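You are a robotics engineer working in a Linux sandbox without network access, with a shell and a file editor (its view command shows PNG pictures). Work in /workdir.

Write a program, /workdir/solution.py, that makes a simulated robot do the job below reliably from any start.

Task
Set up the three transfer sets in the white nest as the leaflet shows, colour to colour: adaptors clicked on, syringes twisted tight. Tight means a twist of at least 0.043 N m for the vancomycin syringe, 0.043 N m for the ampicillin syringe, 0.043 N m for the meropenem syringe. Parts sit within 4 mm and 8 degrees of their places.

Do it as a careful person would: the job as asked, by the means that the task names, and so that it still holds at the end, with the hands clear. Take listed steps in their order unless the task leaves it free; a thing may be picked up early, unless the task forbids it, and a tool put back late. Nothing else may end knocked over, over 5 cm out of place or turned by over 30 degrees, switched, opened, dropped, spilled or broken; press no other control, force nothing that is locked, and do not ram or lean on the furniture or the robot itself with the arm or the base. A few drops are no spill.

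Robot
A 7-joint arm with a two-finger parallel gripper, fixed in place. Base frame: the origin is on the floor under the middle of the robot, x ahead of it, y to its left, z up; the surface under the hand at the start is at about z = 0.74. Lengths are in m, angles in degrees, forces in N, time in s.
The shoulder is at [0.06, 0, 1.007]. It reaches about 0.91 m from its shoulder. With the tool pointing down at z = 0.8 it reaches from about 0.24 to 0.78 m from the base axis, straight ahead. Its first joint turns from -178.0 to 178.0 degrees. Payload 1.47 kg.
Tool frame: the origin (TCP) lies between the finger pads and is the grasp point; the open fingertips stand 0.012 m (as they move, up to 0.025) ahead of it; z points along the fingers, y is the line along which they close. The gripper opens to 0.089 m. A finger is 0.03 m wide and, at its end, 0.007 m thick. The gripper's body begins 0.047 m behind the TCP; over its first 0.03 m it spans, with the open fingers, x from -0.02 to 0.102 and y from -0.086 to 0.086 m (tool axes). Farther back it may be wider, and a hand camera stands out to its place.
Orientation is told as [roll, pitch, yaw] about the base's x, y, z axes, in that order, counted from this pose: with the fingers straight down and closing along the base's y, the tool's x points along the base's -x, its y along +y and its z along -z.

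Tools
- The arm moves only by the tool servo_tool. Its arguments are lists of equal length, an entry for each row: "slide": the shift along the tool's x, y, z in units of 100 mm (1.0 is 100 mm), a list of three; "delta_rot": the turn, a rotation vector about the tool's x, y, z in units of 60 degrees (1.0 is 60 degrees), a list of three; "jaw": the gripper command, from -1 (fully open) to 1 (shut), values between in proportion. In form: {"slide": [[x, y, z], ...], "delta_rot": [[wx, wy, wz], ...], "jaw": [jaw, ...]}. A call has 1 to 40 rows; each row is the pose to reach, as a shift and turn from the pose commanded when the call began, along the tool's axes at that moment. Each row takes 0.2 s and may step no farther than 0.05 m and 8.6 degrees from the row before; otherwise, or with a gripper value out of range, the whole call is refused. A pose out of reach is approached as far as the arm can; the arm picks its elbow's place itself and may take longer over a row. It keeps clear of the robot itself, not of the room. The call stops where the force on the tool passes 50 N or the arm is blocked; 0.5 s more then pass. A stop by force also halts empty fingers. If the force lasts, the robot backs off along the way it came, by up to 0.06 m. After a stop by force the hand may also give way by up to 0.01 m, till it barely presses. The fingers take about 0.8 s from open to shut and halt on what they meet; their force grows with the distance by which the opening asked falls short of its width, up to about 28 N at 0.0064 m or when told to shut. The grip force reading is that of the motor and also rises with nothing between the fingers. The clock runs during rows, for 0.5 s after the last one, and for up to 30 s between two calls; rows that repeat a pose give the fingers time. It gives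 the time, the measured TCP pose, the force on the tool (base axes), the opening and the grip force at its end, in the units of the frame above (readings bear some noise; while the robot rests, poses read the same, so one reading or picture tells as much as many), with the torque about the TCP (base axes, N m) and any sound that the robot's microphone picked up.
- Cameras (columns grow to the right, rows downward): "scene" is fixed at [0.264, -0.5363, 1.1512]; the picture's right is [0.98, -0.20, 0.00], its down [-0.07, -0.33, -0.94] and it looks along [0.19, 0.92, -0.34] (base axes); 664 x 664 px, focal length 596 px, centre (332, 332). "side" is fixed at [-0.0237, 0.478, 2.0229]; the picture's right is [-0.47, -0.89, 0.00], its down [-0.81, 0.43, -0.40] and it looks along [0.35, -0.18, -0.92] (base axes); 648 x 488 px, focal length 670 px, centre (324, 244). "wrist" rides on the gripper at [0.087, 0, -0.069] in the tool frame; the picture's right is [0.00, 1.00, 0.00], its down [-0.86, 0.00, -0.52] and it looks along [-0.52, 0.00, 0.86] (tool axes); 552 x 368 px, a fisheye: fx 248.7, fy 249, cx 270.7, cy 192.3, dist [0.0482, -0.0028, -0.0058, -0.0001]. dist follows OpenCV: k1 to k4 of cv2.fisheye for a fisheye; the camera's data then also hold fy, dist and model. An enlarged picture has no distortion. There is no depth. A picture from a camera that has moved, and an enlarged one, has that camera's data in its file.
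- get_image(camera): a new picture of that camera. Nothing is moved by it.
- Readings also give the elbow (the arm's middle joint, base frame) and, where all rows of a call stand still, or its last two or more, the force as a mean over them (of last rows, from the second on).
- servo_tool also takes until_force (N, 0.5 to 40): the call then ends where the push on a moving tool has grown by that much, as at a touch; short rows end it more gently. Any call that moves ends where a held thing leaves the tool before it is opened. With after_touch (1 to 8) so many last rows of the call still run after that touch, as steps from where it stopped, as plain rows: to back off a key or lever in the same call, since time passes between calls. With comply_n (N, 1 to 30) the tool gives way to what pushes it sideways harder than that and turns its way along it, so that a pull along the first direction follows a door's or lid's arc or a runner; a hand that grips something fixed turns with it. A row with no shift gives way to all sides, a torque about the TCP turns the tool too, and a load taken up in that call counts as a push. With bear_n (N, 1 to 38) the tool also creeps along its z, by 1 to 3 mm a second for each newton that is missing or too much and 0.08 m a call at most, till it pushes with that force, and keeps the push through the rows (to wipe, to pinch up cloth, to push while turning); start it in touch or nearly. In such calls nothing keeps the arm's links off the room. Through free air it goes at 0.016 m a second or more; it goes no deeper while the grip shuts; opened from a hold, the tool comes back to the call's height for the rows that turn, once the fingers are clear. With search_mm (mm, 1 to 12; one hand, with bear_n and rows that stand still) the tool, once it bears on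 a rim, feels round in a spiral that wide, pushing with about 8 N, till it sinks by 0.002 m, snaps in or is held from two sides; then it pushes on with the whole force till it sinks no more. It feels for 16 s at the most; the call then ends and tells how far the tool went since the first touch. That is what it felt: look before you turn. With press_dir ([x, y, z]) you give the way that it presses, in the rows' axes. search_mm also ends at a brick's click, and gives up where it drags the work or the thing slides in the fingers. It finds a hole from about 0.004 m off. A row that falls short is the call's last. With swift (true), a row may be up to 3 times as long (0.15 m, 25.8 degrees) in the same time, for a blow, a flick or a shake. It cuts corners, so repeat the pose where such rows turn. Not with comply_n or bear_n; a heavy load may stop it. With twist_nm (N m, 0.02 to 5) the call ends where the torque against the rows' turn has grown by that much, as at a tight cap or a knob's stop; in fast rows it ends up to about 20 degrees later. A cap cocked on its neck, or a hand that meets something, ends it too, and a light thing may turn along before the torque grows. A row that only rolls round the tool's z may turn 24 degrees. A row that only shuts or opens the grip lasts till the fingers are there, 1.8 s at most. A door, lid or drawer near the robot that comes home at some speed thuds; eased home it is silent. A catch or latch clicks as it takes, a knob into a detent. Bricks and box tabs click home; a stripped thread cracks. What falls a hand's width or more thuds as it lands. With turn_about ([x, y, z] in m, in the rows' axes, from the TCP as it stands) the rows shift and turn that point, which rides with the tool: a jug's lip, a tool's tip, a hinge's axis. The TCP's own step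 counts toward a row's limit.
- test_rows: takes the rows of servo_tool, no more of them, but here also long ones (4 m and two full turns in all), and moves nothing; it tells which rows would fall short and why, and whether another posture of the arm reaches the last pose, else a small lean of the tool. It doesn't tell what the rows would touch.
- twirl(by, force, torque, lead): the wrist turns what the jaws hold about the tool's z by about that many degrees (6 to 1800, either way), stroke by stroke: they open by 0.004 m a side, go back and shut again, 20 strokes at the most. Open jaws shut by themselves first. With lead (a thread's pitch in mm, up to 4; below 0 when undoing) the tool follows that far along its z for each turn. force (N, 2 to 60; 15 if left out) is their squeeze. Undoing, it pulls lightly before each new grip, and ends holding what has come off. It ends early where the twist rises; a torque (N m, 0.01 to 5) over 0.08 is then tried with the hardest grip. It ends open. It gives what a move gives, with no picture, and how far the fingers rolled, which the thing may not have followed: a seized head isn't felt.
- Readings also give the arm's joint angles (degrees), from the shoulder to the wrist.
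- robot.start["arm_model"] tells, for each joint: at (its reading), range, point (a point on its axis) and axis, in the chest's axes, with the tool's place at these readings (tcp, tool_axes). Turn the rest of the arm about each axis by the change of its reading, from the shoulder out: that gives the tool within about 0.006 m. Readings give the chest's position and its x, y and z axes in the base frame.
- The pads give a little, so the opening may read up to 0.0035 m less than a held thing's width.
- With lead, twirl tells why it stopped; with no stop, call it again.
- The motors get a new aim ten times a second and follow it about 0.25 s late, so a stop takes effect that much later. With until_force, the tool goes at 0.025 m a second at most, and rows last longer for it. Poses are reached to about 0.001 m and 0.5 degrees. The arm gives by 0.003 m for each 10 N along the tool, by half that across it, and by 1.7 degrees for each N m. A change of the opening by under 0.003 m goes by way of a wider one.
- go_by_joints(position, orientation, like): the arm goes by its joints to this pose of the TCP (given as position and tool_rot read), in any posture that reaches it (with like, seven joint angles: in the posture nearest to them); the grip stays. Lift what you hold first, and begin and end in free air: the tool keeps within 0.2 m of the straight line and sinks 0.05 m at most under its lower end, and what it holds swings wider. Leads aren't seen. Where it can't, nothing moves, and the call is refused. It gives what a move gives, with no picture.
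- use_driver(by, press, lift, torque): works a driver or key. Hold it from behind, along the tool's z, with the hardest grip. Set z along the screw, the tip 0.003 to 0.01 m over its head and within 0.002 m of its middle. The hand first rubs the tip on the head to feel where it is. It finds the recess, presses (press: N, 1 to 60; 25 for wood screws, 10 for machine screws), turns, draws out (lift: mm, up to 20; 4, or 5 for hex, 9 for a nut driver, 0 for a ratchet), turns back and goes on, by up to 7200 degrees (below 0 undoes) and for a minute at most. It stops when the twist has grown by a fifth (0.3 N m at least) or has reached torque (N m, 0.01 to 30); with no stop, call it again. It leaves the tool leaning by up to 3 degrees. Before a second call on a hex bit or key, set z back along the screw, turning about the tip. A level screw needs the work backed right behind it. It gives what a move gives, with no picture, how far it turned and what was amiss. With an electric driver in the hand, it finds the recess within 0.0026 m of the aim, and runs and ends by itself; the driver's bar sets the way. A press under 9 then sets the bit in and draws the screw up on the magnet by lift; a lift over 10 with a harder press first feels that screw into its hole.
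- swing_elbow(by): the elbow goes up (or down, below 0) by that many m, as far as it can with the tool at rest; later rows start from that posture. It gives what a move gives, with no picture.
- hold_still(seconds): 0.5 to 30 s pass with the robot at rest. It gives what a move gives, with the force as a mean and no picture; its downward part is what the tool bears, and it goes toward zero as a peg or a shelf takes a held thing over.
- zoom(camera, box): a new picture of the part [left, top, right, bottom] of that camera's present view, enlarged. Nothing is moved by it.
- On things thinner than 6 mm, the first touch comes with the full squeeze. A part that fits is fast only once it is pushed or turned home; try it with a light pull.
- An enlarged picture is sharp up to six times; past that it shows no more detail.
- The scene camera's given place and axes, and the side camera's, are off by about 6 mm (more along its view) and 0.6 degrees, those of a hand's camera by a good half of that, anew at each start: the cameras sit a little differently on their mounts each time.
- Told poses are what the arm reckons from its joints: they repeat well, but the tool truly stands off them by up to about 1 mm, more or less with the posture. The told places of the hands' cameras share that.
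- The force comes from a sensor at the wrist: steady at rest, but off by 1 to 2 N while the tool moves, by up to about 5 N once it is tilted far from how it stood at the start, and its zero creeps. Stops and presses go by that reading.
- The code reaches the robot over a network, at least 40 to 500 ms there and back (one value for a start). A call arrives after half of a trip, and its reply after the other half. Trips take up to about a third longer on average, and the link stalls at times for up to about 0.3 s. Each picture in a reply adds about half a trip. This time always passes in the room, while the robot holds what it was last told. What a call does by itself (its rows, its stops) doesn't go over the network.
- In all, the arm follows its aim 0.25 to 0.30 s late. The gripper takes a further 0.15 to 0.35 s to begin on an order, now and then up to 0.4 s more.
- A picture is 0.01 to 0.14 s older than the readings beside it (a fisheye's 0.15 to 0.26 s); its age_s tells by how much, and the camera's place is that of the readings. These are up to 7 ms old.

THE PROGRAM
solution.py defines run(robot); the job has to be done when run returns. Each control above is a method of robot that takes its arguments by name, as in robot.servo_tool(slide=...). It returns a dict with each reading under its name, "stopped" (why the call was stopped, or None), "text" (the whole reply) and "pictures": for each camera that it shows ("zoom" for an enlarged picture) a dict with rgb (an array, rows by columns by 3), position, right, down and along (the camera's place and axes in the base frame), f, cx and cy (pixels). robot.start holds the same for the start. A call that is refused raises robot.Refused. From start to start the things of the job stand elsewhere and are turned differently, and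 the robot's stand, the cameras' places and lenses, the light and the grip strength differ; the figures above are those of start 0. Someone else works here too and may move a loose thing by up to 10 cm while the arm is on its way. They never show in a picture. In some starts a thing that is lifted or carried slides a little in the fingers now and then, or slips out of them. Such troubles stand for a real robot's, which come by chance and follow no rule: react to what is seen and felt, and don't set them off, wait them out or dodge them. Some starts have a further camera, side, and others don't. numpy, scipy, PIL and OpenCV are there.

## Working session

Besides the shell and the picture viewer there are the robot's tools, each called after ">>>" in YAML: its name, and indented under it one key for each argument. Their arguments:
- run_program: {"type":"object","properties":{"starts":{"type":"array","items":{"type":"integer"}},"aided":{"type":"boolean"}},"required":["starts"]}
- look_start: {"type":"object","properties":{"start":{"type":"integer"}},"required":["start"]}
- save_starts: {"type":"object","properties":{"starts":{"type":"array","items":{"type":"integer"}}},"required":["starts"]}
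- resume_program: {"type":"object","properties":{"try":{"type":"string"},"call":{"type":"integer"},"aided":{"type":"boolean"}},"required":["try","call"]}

Start 0 reads:
clock: 0.0
position: [0.3901, 0.1286, 1.0972]
tool_rot: [-0.1, 0.0, 0.0]
force: [0.0, 0.0, 0.0]
moment: [0.0, 0.0, 0.0]
gripper_width: 0.0887
grasp_force: 0.1
joint angles: [74.2, -32.8, -38.0, 117.7, -19.5, 89.3, -138.8]
elbow: [0.058, -0.1281, 1.2761]
chest position: [0.0001, 0.0001, 1.007]
chest axes: [[1.0, 0.0004, 0.0], [-0.0004, 1.0, 0.0], [0.0, 0.0, 1.0]]
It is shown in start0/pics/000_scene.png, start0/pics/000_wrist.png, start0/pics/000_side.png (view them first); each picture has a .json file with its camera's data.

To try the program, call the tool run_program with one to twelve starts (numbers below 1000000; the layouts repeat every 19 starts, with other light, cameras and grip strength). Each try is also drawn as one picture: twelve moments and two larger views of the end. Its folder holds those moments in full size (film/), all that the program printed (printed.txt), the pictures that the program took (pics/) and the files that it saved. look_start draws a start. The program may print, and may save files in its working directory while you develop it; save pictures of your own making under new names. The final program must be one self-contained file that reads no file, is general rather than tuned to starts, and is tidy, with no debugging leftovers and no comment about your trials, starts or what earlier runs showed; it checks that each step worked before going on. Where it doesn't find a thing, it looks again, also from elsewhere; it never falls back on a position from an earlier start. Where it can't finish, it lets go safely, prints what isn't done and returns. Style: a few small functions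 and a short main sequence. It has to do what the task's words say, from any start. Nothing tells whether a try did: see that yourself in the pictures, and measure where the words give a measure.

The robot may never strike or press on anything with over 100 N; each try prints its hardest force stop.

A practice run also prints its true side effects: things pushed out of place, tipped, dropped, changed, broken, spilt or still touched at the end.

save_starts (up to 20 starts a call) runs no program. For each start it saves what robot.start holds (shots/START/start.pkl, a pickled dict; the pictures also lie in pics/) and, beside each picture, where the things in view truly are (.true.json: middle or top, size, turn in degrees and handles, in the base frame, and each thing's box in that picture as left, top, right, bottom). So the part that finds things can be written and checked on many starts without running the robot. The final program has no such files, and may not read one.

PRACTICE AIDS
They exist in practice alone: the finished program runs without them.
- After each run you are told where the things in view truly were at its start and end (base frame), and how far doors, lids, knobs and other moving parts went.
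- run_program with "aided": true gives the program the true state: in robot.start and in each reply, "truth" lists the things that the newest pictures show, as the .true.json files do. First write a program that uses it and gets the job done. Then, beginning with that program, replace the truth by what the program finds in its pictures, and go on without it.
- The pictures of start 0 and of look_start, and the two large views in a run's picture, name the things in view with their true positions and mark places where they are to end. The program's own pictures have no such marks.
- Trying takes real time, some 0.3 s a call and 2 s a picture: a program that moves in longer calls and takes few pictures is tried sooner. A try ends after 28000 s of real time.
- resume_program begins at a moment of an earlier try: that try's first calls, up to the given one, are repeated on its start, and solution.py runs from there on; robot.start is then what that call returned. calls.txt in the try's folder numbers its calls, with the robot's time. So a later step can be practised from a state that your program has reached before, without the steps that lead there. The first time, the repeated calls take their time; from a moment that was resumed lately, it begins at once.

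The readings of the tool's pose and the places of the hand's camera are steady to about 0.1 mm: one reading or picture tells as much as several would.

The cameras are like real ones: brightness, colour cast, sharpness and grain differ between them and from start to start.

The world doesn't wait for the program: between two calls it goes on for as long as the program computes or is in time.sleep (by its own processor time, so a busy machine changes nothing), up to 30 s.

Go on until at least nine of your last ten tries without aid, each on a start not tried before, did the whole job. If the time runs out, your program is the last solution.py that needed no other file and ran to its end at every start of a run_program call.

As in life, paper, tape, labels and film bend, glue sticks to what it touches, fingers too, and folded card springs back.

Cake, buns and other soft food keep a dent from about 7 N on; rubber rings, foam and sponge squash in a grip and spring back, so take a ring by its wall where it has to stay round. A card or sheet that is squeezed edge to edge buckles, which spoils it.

```bash
cd /workdir; ls -laR . | head -50; cat start0/pics/*.json; nproc; free -g; python3 -c "import cv2, scipy, numpy; print(cv2.__version__, scipy.__version__, numpy.__version__)"
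```

```text
.:
total 16
drwxr-xr-x  4 agent agent 4096 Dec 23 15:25 .
drwxr-xr-x 22 root  root  4096 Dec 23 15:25 ..
drwxr-xr-x  2 agent agent 4096 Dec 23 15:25 pics
drwxr-xr-x  3 agent agent 4096 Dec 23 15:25 start0

./pics:
total 8
drwxr-xr-x 2 agent agent 4096 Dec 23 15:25 .
drwxr-xr-x 4 agent agent 4096 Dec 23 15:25 ..

./start0:
total 12
drwxr-xr-x 3 agent agent 4096 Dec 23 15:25 .
drwxr-xr-x 4 agent agent 4096 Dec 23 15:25 ..
drwxr-xr-x 2 agent agent 4096 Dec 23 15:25 pics

./start0/pics:
total 1264
drwxr-xr-x 2 agent agent   4096 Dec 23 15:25 .
drwxr-xr-x 3 agent agent   4096 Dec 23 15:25 ..
-rw-r--r-- 1 agent agent    198 Jan  1  1970 000_scene.json
-rw-r--r-- 1 agent agent 549639 Jan  1  1970 000_scene.png
-rw-r--r-- 1 agent agent    198 Jan  1  1970 000_side.json
-rw-r--r-- 1 agent agent 457978 Jan  1  1970 000_side.png
-rw-r--r-- 1 agent agent    272 Jan  1  1970 000_wrist.json
-rw-r--r-- 1 agent agent 262055 Jan  1  1970 000_wrist.png
{"position": [0.264, -0.5363, 1.1512], "right": [0.9793, -0.2026, 0.0], "down": [-0.0682, -0.3297, -0.9416], "along": [0.1908, 0.9221, -0.3367], "f": 595.9, "cx": 332.0, "cy": 332.0, "age_s": 0.029}{"position": [-0.0237, 0.478, 2.0229], "right": [-0.4656, -0.885, 0.0], "down": [-0.8122, 0.4273, -0.3972], "along": [0.3515, -0.1849, -0.9177], "f": 670.4, "cx": 324.0, "cy": 244.0, "age_s": 0.039}{"position": [0.3039, 0.1283, 1.1661], "right": [0.0015, 1.0, -0.0005], "down": [0.857, -0.001, 0.5154], "along": [0.5154, -0.0011, -0.857], "f": 248.7, "cx": 270.7, "cy": 192.3, "fy": 249.0, "dist": [0.0482, -0.0028, -0.0058, -0.0001], "model": "fisheye", "age_s": 0.208}2
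               total        used        free      shared  buff/cache   available
Mem:               3           0           3           0           0           3
Swap:              0           0           0
4.12.0 1.16.1 2.3.5
```

View /workdir/start0/pics/000_scene.png

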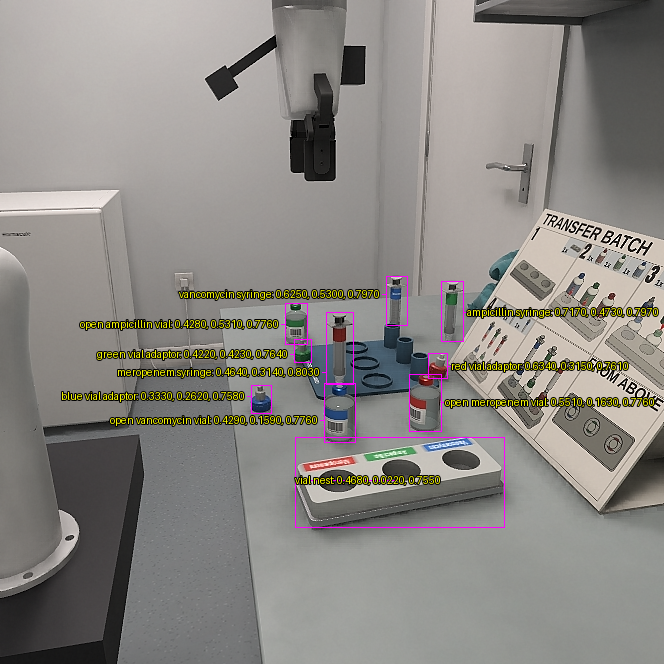

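View /workdir/start0/pics/000_wrist.png

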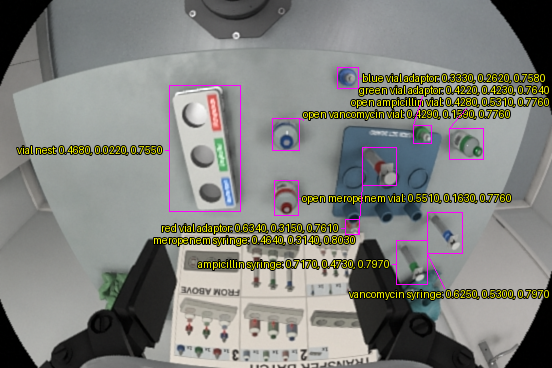

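View /workdir/start0/pics/000_side.png

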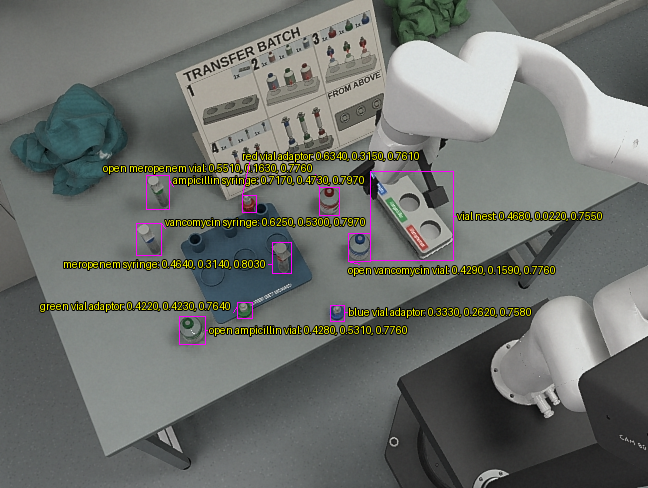

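>>> save_starts:
  starts: [0,1,2,3,4,5,6,7,8,9,10,11,12,13,14,15,16,17,18]

```text
shots/0: start.pkl, pics/000_scene.true.json, pics/000_wrist.true.json, pics/000_side.true.json
shots/1: start.pkl, pics/000_scene.true.json, pics/000_wrist.true.json, pics/000_side.true.json
shots/2: start.pkl, pics/000_scene.true.json, pics/000_wrist.true.json, pics/000_side.true.json
shots/3: start.pkl, pics/000_scene.true.json, pics/000_wrist.true.json, pics/000_side.true.json
shots/4: start.pkl, pics/000_scene.true.json, pics/000_wrist.true.json, pics/000_side.true.json
shots/5: start.pkl, pics/000_scene.true.json, pics/000_wrist.true.json, pics/000_side.true.json
shots/6: start.pkl, pics/000_scene.true.json, pics/000_wrist.true.json, pics/000_side.true.json
shots/7: start.pkl, pics/000_scene.true.json, pics/000_wrist.true.json, pics/000_side.true.json
shots/8: start.pkl, pics/000_scene.true.json, pics/000_wrist.true.json, pics/000_side.true.json
shots/9: start.pkl, pics/000_scene.true.json, pics/000_wrist.true.json, pics/000_side.true.json
shots/10: start.pkl, pics/000_scene.true.json, pics/000_wrist.true.json, pics/000_side.true.json
shots/11: start.pkl, pics/000_scene.true.json, pics/000_wrist.true.json, pics/000_side.true.json
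shots/12: start.pkl, pics/000_scene.true.json, pics/000_wrist.true.json, pics/000_side.true.json
shots/13: start.pkl, pics/000_scene.true.json, pics/000_wrist.true.json, pics/000_side.true.json
shots/14: start.pkl, pics/000_scene.true.json, pics/000_wrist.true.json, pics/000_side.true.json
shots/15: start.pkl, pics/000_scene.true.json, pics/000_wrist.true.json, pics/000_side.true.json
shots/16: start.pkl, pics/000_scene.true.json, pics/000_wrist.true.json, pics/000_side.true.json
shots/17: start.pkl, pics/000_scene.true.json, pics/000_wrist.true.json, pics/000_side.true.json
shots/18: start.pkl, pics/000_scene.true.json, pics/000_wrist.true.json, pics/000_side.true.json
```

```bash
cd /workdir; cat > solution.py <<'EOF'
import numpy as np, cv2
def run(robot):
    print({k:(v if k not in('pictures',) else list(v)) for k,v in robot.start.items()})
    robot.zoom(camera='side', box=[170,0,400,200])
    robot.zoom(camera='scene', box=[440,200,664,520])
    robot.zoom(camera='wrist', box=[160,220,390,368])
    robot.zoom(camera='scene', box=[240,270,480,450])
    robot.zoom(camera='scene', box=[290,290,400,450])
    robot.zoom(camera='scene', box=[280,400,520,540])
    r=robot.zoom(camera='scene', box=[230,330,330,430])
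    print({k:(v if k not in('pictures',) else {a:{c:(d if c!='rgb' else d.shape) for c,d in b.items()} for a,b in v.items()}) for k,v in r.items()})
EOF
```

```text
(no output)
```

>>> run_program:
  starts: [0]
  aided: true

```text
start 0: the program ran to its end; ended at 1 s after 7 calls; force stops 0; side effects: none; picture: runs/002_start0/film.png
truly, at the start (base frame, m): vial nest middle [0.468, 0.022, 0.755], turned -176.0 degrees; open vancomycin vial middle [0.429, 0.159, 0.776], turned -133.0 degrees; open ampicillin vial middle [0.428, 0.531, 0.776], turned -113.0 degrees; open meropenem vial middle [0.551, 0.163, 0.776], turned -167.0 degrees; blue vial adaptor middle [0.333, 0.262, 0.758], turned -158.0 degrees; vancomycin syringe middle [0.625, 0.53, 0.797], turned 11.0 degrees; green vial adaptor middle [0.422, 0.423, 0.764], turned 21.0 degrees; ampicillin syringe middle [0.717, 0.473, 0.797], turned -167.0 degrees; red vial adaptor middle [0.634, 0.315, 0.761], turned 115.0 degrees; meropenem syringe middle [0.464, 0.314, 0.803], turned -169.0 degrees
truly, at the end (base frame, m): vial nest middle [0.468, 0.022, 0.755], turned -176.0 degrees; open vancomycin vial middle [0.429, 0.159, 0.776], turned -133.0 degrees; open ampicillin vial middle [0.428, 0.531, 0.776], turned -113.0 degrees; open meropenem vial middle [0.551, 0.163, 0.776], turned -167.0 degrees; blue vial adaptor middle [0.333, 0.262, 0.758], turned -158.0 degrees; vancomycin syringe middle [0.625, 0.53, 0.797], turned 11.0 degrees; green vial adaptor middle [0.422, 0.423, 0.764], turned 21.0 degrees; ampicillin syringe middle [0.717, 0.473, 0.797], turned -167.0 degrees; red vial adaptor middle [0.634, 0.315, 0.761], turned 115.0 degrees; meropenem syringe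 middle [0.464, 0.314, 0.803], turned -169.0 degrees
[-95.0, 178.0], [-175.0, 175.0]], 'point': [[0.06, 0.0, 0.0], [0.06, 0.0, 0.0], [0.0169, -0.1526, 0.2464], [0.0575, -0.1279, 0.2688], [0.3331, 0.0787, 0.3371], [0.3331, 0.0787, 0.3371], [0.3902, 0.1286, 0.24]], 'axis': [[0.0, 0.0, 1.0], [-0.9624, 0.2716, 0.0], [-0.147, -0.5208, 0.8409], [-0.6172, 0.7126, 0.3335], [0.7526, 0.6583, -0.0137], [-0.6584, 0.7527, -0.0008], [-0.0007, -0.0017, -1.0]], 'slides': [False, False, False, False, False, False, False], 'tcp': [0.3901, 0.1284, 0.0902], 'tool_axes': [[-1.0, 0.0006, 0.0007], [0.0006, 1.0, -0.0017], [-0.0007, -0.0017, -1.0]]}}
{'stopped': None, 'text': '6.64 times; it has an f, cx and cy of its own', '6.64 times; it has an f, cx and cy of its own': '', 'truth': [{'name': 'vial nest', 'centre': [0.468, 0.022, 0.755], 'size': [0.23, 0.084, 0.031], 'yaw': -176.0, 'tilt': 0, 'foot_top_z': [0.74, 0.771]}, {'name': 'open vancomycin vial', 'centre': [0.429, 0.159, 0.776], 'size': [0.042, 0.042, 0.073], 'yaw': -133.0, 'tilt': 0, 'foot_top_z': [0.74, 0.813]}, {'name': 'open ampicillin vial', 'centre': [0.428, 0.531, 0.776], 'size': [0.042, 0.042, 0.073], 'yaw': -113.0, 'tilt': 0, 'foot_top_z': [0.74, 0.813]}, {'name': 'open meropenem vial', 'centre': [0.551, 0.163, 0.776], 'size': [0.042, 0.042, 0.073], 'yaw': -167.0, 'tilt': 0, 'foot_top_z': [0.74, 0.813]}, {'name': 'blue vial adaptor', 'centre': [0.333, 0.262, 0.758], 'size': [0.029, 0.029, 0.037], 'yaw': -158.0, 'tilt': 0, 'foot_top_z': [0.74, 0.777]}, {'name': 'vancomycin syringe', 'centre': [0.625, 0.53, 0.797], 'size': [0.036, 0.021, 0.114], 'yaw': 11.0, 'tilt': 0, 'foot_top_z': [0.74, 0.854]}, {'name': 'green vial adaptor', 'centre': [0.422, 0.423, 0.764], 'size': [0.029, 0.029, 0.037], 'yaw': 21.0, 'tilt': 0, 'foot_top_z':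 [0.746, 0.783]}, {'name': 'ampicillin syringe', 'centre': [0.717, 0.473, 0.797], 'size': [0.036, 0.021, 0.114], 'yaw': -167.0, 'tilt': 0, 'foot_top_z': [0.74, 0.854]}, {'name': 'red vial adaptor', 'centre': [0.634, 0.315, 0.761], 'size': [0.029, 0.029, 0.037], 'yaw': 115.0, 'tilt': 14, 'foot_top_z': [0.739, 0.784]}, {'name': 'meropenem syringe', 'centre': [0.464, 0.314, 0.803], 'size': [0.036, 0.021, 0.114], 'yaw': -169.0, 'tilt': 0, 'foot_top_z': [0.746, 0.86]}], 'pictures': {'zoom': {'position': array([ 0.264 , -0.5363,  1.1512]), 'right': array([ 0.9793, -0.2026,  0.    ]), 'down': array([-0.0682, -0.3297, -0.9416]), 'along': array([ 0.1908,  0.9221, -0.3367]), 'f': 3957.1, 'cx': 677.3, 'cy': 13.3, 'age_s': 0.034, 'rgb': (664, 664, 3)}}}
```

```bash
cd /workdir; ls -R runs | head -60; cat runs/002_start0/printed.txt | head -c 6000; cat shots/0/pics/000_wrist.true.json
```

```text
runs:
002_start0

runs/002_start0:
calls.txt
film
film.png
pics
printed.txt
solution.py

runs/002_start0/film:
00_0s.png
01_0s.png
02_0s.png
03_0s.png
04_0s.png
05_0s.png
06_1s.png
07_1s.png
08_1s.png
09_1s.png
10_1s.png
11_1s.png

runs/002_start0/pics:
000_scene.json
000_scene.png
000_side.json
000_side.png
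000_wrist.json
000_wrist.png
001_zoom.json
001_zoom.png
002_zoom.json
002_zoom.png
003_zoom.json
003_zoom.png
004_zoom.json
004_zoom.png
005_zoom.json
005_zoom.png
006_zoom.json
006_zoom.png
007_zoom.json
007_zoom.png
{'stopped': None, 'text': 'clock: 0.0\nposition: [0.3901, 0.1286, 1.0972]\ntool_rot: [-0.1, 0.0, 0.0]\nforce: [0.0, 0.0, 0.0]\nmoment: [0.0, 0.0, 0.0]\ngripper_width: 0.0887\ngrasp_force: 0.1\njoint angles: [74.2, -32.8, -38.0, 117.7, -19.5, 89.3, -138.8]\nelbow: [0.058, -0.1281, 1.2761]\nchest position: [0.0001, 0.0001, 1.007]\nchest axes: [[1.0, 0.0004, 0.0], [-0.0004, 1.0, 0.0], [0.0, 0.0, 1.0]]', 'clock': 0.0, 'position': [0.3901, 0.1286, 1.0972], 'tool_rot': [-0.1, 0.0, 0.0], 'force': [0.0, 0.0, 0.0], 'moment': [0.0, 0.0, 0.0], 'gripper_width': 0.0887, 'grasp_force': 0.1, 'joint angles': [74.2, -32.8, -38.0, 117.7, -19.5, 89.3, -138.8], 'elbow': [0.058, -0.1281, 1.2761], 'chest position': [0.0001, 0.0001, 1.007], 'chest axes': [[1.0, 0.0004, 0.0], [-0.0004, 1.0, 0.0], [0.0, 0.0, 1.0]], 'truth': [{'name': 'vial nest', 'centre': [0.468, 0.022, 0.755], 'size': [0.23, 0.084, 0.031], 'yaw': -176.0, 'tilt': 0, 'foot_top_z': [0.74, 0.771]}, {'name': 'open vancomycin vial', 'centre': [0.429, 0.159, 0.776], 'size': [0.042, 0.042, 0.073], 'yaw': -133.0, 'tilt': 0, 'foot_top_z': [0.74, 0.813]}, {'name': 'open ampicillin vial', 'centre': [0.428, 0.531, 0.776], 'size': [0.042, 0.042, 0.073], 'yaw': -113.0, 'tilt': 0, 'foot_top_z': [0.74, 0.813]}, {'name': 'open meropenem vial', 'centre': [0.551, 0.163, 0.776], 'size': [0.042, 0.042, 0.073], 'yaw': -167.0, 'tilt': 0, 'foot_top_z': [0.74, 0.813]}, {'name': 'blue vial adaptor', 'centre': [0.333, 0.262, 0.758], 'size': [0.029, 0.029, 0.037], 'yaw': -158.0, 'tilt': 0, 'foot_top_z': [0.74, 0.777]}, {'name': 'vancomycin syringe',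 'centre': [0.625, 0.53, 0.797], 'size': [0.036, 0.021, 0.114], 'yaw': 11.0, 'tilt': 0, 'foot_top_z': [0.74, 0.854]}, {'name': 'green vial adaptor', 'centre': [0.422, 0.423, 0.764], 'size': [0.029, 0.029, 0.037], 'yaw': 21.0, 'tilt': 0, 'foot_top_z': [0.746, 0.783]}, {'name': 'ampicillin syringe', 'centre': [0.717, 0.473, 0.797], 'size': [0.036, 0.021, 0.114], 'yaw': -167.0, 'tilt': 0, 'foot_top_z': [0.74, 0.854]}, {'name': 'red vial adaptor', 'centre': [0.634, 0.315, 0.761], 'size': [0.029, 0.029, 0.037], 'yaw': 115.0, 'tilt': 14, 'foot_top_z': [0.739, 0.784]}, {'name': 'meropenem syringe', 'centre': [0.464, 0.314, 0.803], 'size': [0.036, 0.021, 0.114], 'yaw': -169.0, 'tilt': 0, 'foot_top_z': [0.746, 0.86]}], 'pictures': ['scene', 'wrist', 'side'], 'arm_model': {'at': [74.24, -32.77, -38.04, 117.71, -19.53, 89.31, -138.79], 'range': [[-175.0, 175.0], [-116.0, 118.0], [-175.0, 175.0], [-3.0, 181.0], [-175.0, 175.0], [-95.0, 178.0], [-175.0, 175.0]], 'point': [[0.06, 0.0, 0.0], [0.06, 0.0, 0.0], [0.0169, -0.1526, 0.2464], [0.0575, -0.1279, 0.2688], [0.3331, 0.0787, 0.3371], [0.3331, 0.0787, 0.3371], [0.3902, 0.1286, 0.24]], 'axis': [[0.0, 0.0, 1.0], [-0.9624, 0.2716, 0.0], [-0.147, -0.5208, 0.8409], [-0.6172, 0.7126, 0.3335], [0.7526, 0.6583, -0.0137], [-0.6584, 0.7527, -0.0008], [-0.0007, -0.0017, -1.0]], 'slides': [False, False, False, False, False, False, False], 'tcp': [0.3901, 0.1284, 0.0902], 'tool_axes': [[-1.0, 0.0006, 0.0007], [0.0006, 1.0, -0.0017], [-0.0007, -0.0017, -1.0]]}}
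{'stopped': None, 'text': '6.64 times; it has an f, cx and cy of its own', '6.64 times; it has an f, cx and cy of its own': '', 'truth': [{'name': 'vial nest', 'centre': [0.468, 0.022, 0.755], 'size': [0.23, 0.084, 0.031], 'yaw': -176.0, 'tilt': 0, 'foot_top_z': [0.74, 0.771]}, {'name': 'open vancomycin vial', 'centre': [0.429, 0.159, 0.776], 'size': [0.042, 0.042, 0.073], 'yaw': -133.0, 'tilt': 0, 'foot_top_z': [0.74, 0.813]}, {'name': 'open ampicillin vial', 'centre': [0.428, 0.531, 0.776], 'size': [0.042, 0.042, 0.073], 'yaw': -113.0, 'tilt': 0, 'foot_top_z': [0.74, 0.813]}, {'name': 'open meropenem vial', 'centre': [0.551, 0.163, 0.776], 'size': [0.042, 0.042, 0.073], 'yaw': -167.0, 'tilt': 0, 'foot_top_z': [0.74, 0.813]}, {'name': 'blue vial adaptor', 'centre': [0.333, 0.262, 0.758], 'size': [0.029, 0.029, 0.037], 'yaw': -158.0, 'tilt': 0, 'foot_top_z': [0.74, 0.777]}, {'name': 'vancomycin syringe', 'centre': [0.625, 0.53, 0.797], 'size': [0.036, 0.021, 0.114], 'yaw': 11.0, 'tilt': 0, 'foot_top_z': [0.74, 0.854]}, {'name': 'green vial adaptor', 'centre': [0.422, 0.423, 0.764], 'size': [0.029, 0.029, 0.037], 'yaw': 21.0, 'tilt': 0, 'foot_top_z': [0.746, 0.783]}, {'name': 'ampicillin syringe', 'centre': [0.717, 0.473, 0.797], 'size': [0.036, 0.021, 0.114], 'yaw': -167.0, 'tilt': 0, 'foot_top_z': [0.74, 0.854]}, {'name': 'red vial adaptor', 'centre': [0.634, 0.315, 0.761], 'size': [0.029, 0.029, 0.037], 'yaw': 115.0, 'tilt': 14, 'foot_top_z': [0.739, 0.784]}, {'name': 'meropenem syringe', 'centre': [0.464, 0.314, 0.803], 'size': [0.036, 0.021, 0.114], 'yaw': -169.0, 'tilt': 0, 'foot_top_z': [0.746, 0.86]}], 'pictures': {'zoom': {'position': array([ 0.264 , -0.5363,  1.1512]), 'right': array([ 0.9793, -0.2026,  0.    ]), 'down': array([-0.0682, -0.3297, -0.9416]), 'along':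 array([ 0.1908,  0.9221, -0.3367]), 'f': 3957.1, 'cx': 677.3, 'cy': 13.3, 'age_s': 0.034, 'rgb': (664, 664, 3)}}}
{"time_s": 0.0, "things": [{"name": "vial nest", "centre": [0.468, 0.022, 0.755], "size": [0.23, 0.084, 0.031], "yaw": -176.0, "tilt": 0, "foot_top_z": [0.74, 0.771], "box": [169, 85, 240, 211]}, {"name": "open vancomycin vial", "centre": [0.429, 0.159, 0.776], "size": [0.042, 0.042, 0.073], "yaw": -133.0, "tilt": 0, "foot_top_z": [0.74, 0.813], "box": [272, 118, 299, 150]}, {"name": "open ampicillin vial", "centre": [0.428, 0.531, 0.776], "size": [0.042, 0.042, 0.073], "yaw": -113.0, "tilt": 0, "foot_top_z": [0.74, 0.813], "box": [449, 128, 483, 159]}, {"name": "open meropenem vial", "centre": [0.551, 0.163, 0.776], "size": [0.042, 0.042, 0.073], "yaw": -167.0, "tilt": 0, "foot_top_z": [0.74, 0.813], "box": [274, 180, 298, 215]}, {"name": "blue vial adaptor", "centre": [0.333, 0.262, 0.758], "size": [0.029, 0.029, 0.037], "yaw": -158.0, "tilt": 0, "foot_top_z": [0.74, 0.777], "box": [337, 67, 358, 88]}, {"name": "vancomycin syringe", "centre": [0.625, 0.53, 0.797], "size": [0.036, 0.021, 0.114], "yaw": 11.0, "tilt": 0, "foot_top_z": [0.74, 0.854], "box": [427, 212, 462, 253]}, {"name": "green vial adaptor", "centre": [0.422, 0.423, 0.764], "size": [0.029, 0.029, 0.037], "yaw": 21.0, "tilt": 0, "foot_top_z": [0.746, 0.783], "box": [413, 125, 431, 143]}, {"name": "ampicillin syringe", "centre": [0.717, 0.473, 0.797], "size": [0.036, 0.021, 0.114], "yaw": -167.0, "tilt": 0, "foot_top_z": [0.74, 0.854], "box": [396, 240, 427, 284]}, {"name": "red vial adaptor", "centre": [0.634, 0.315, 0.761], "size": [0.029, 0.029, 0.037], "yaw": 115.0, "tilt": 14, "foot_top_z": [0.739, 0.784], "box": [345, 219, 359, 234]}, {"name": "meropenem syringe", "centre": [0.464, 0.314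, 0.803], "size": [0.036, 0.021, 0.114], "yaw": -169.0, "tilt": 0, "foot_top_z": [0.746, 0.86], "box": [362, 147, 396, 185]}]}
```

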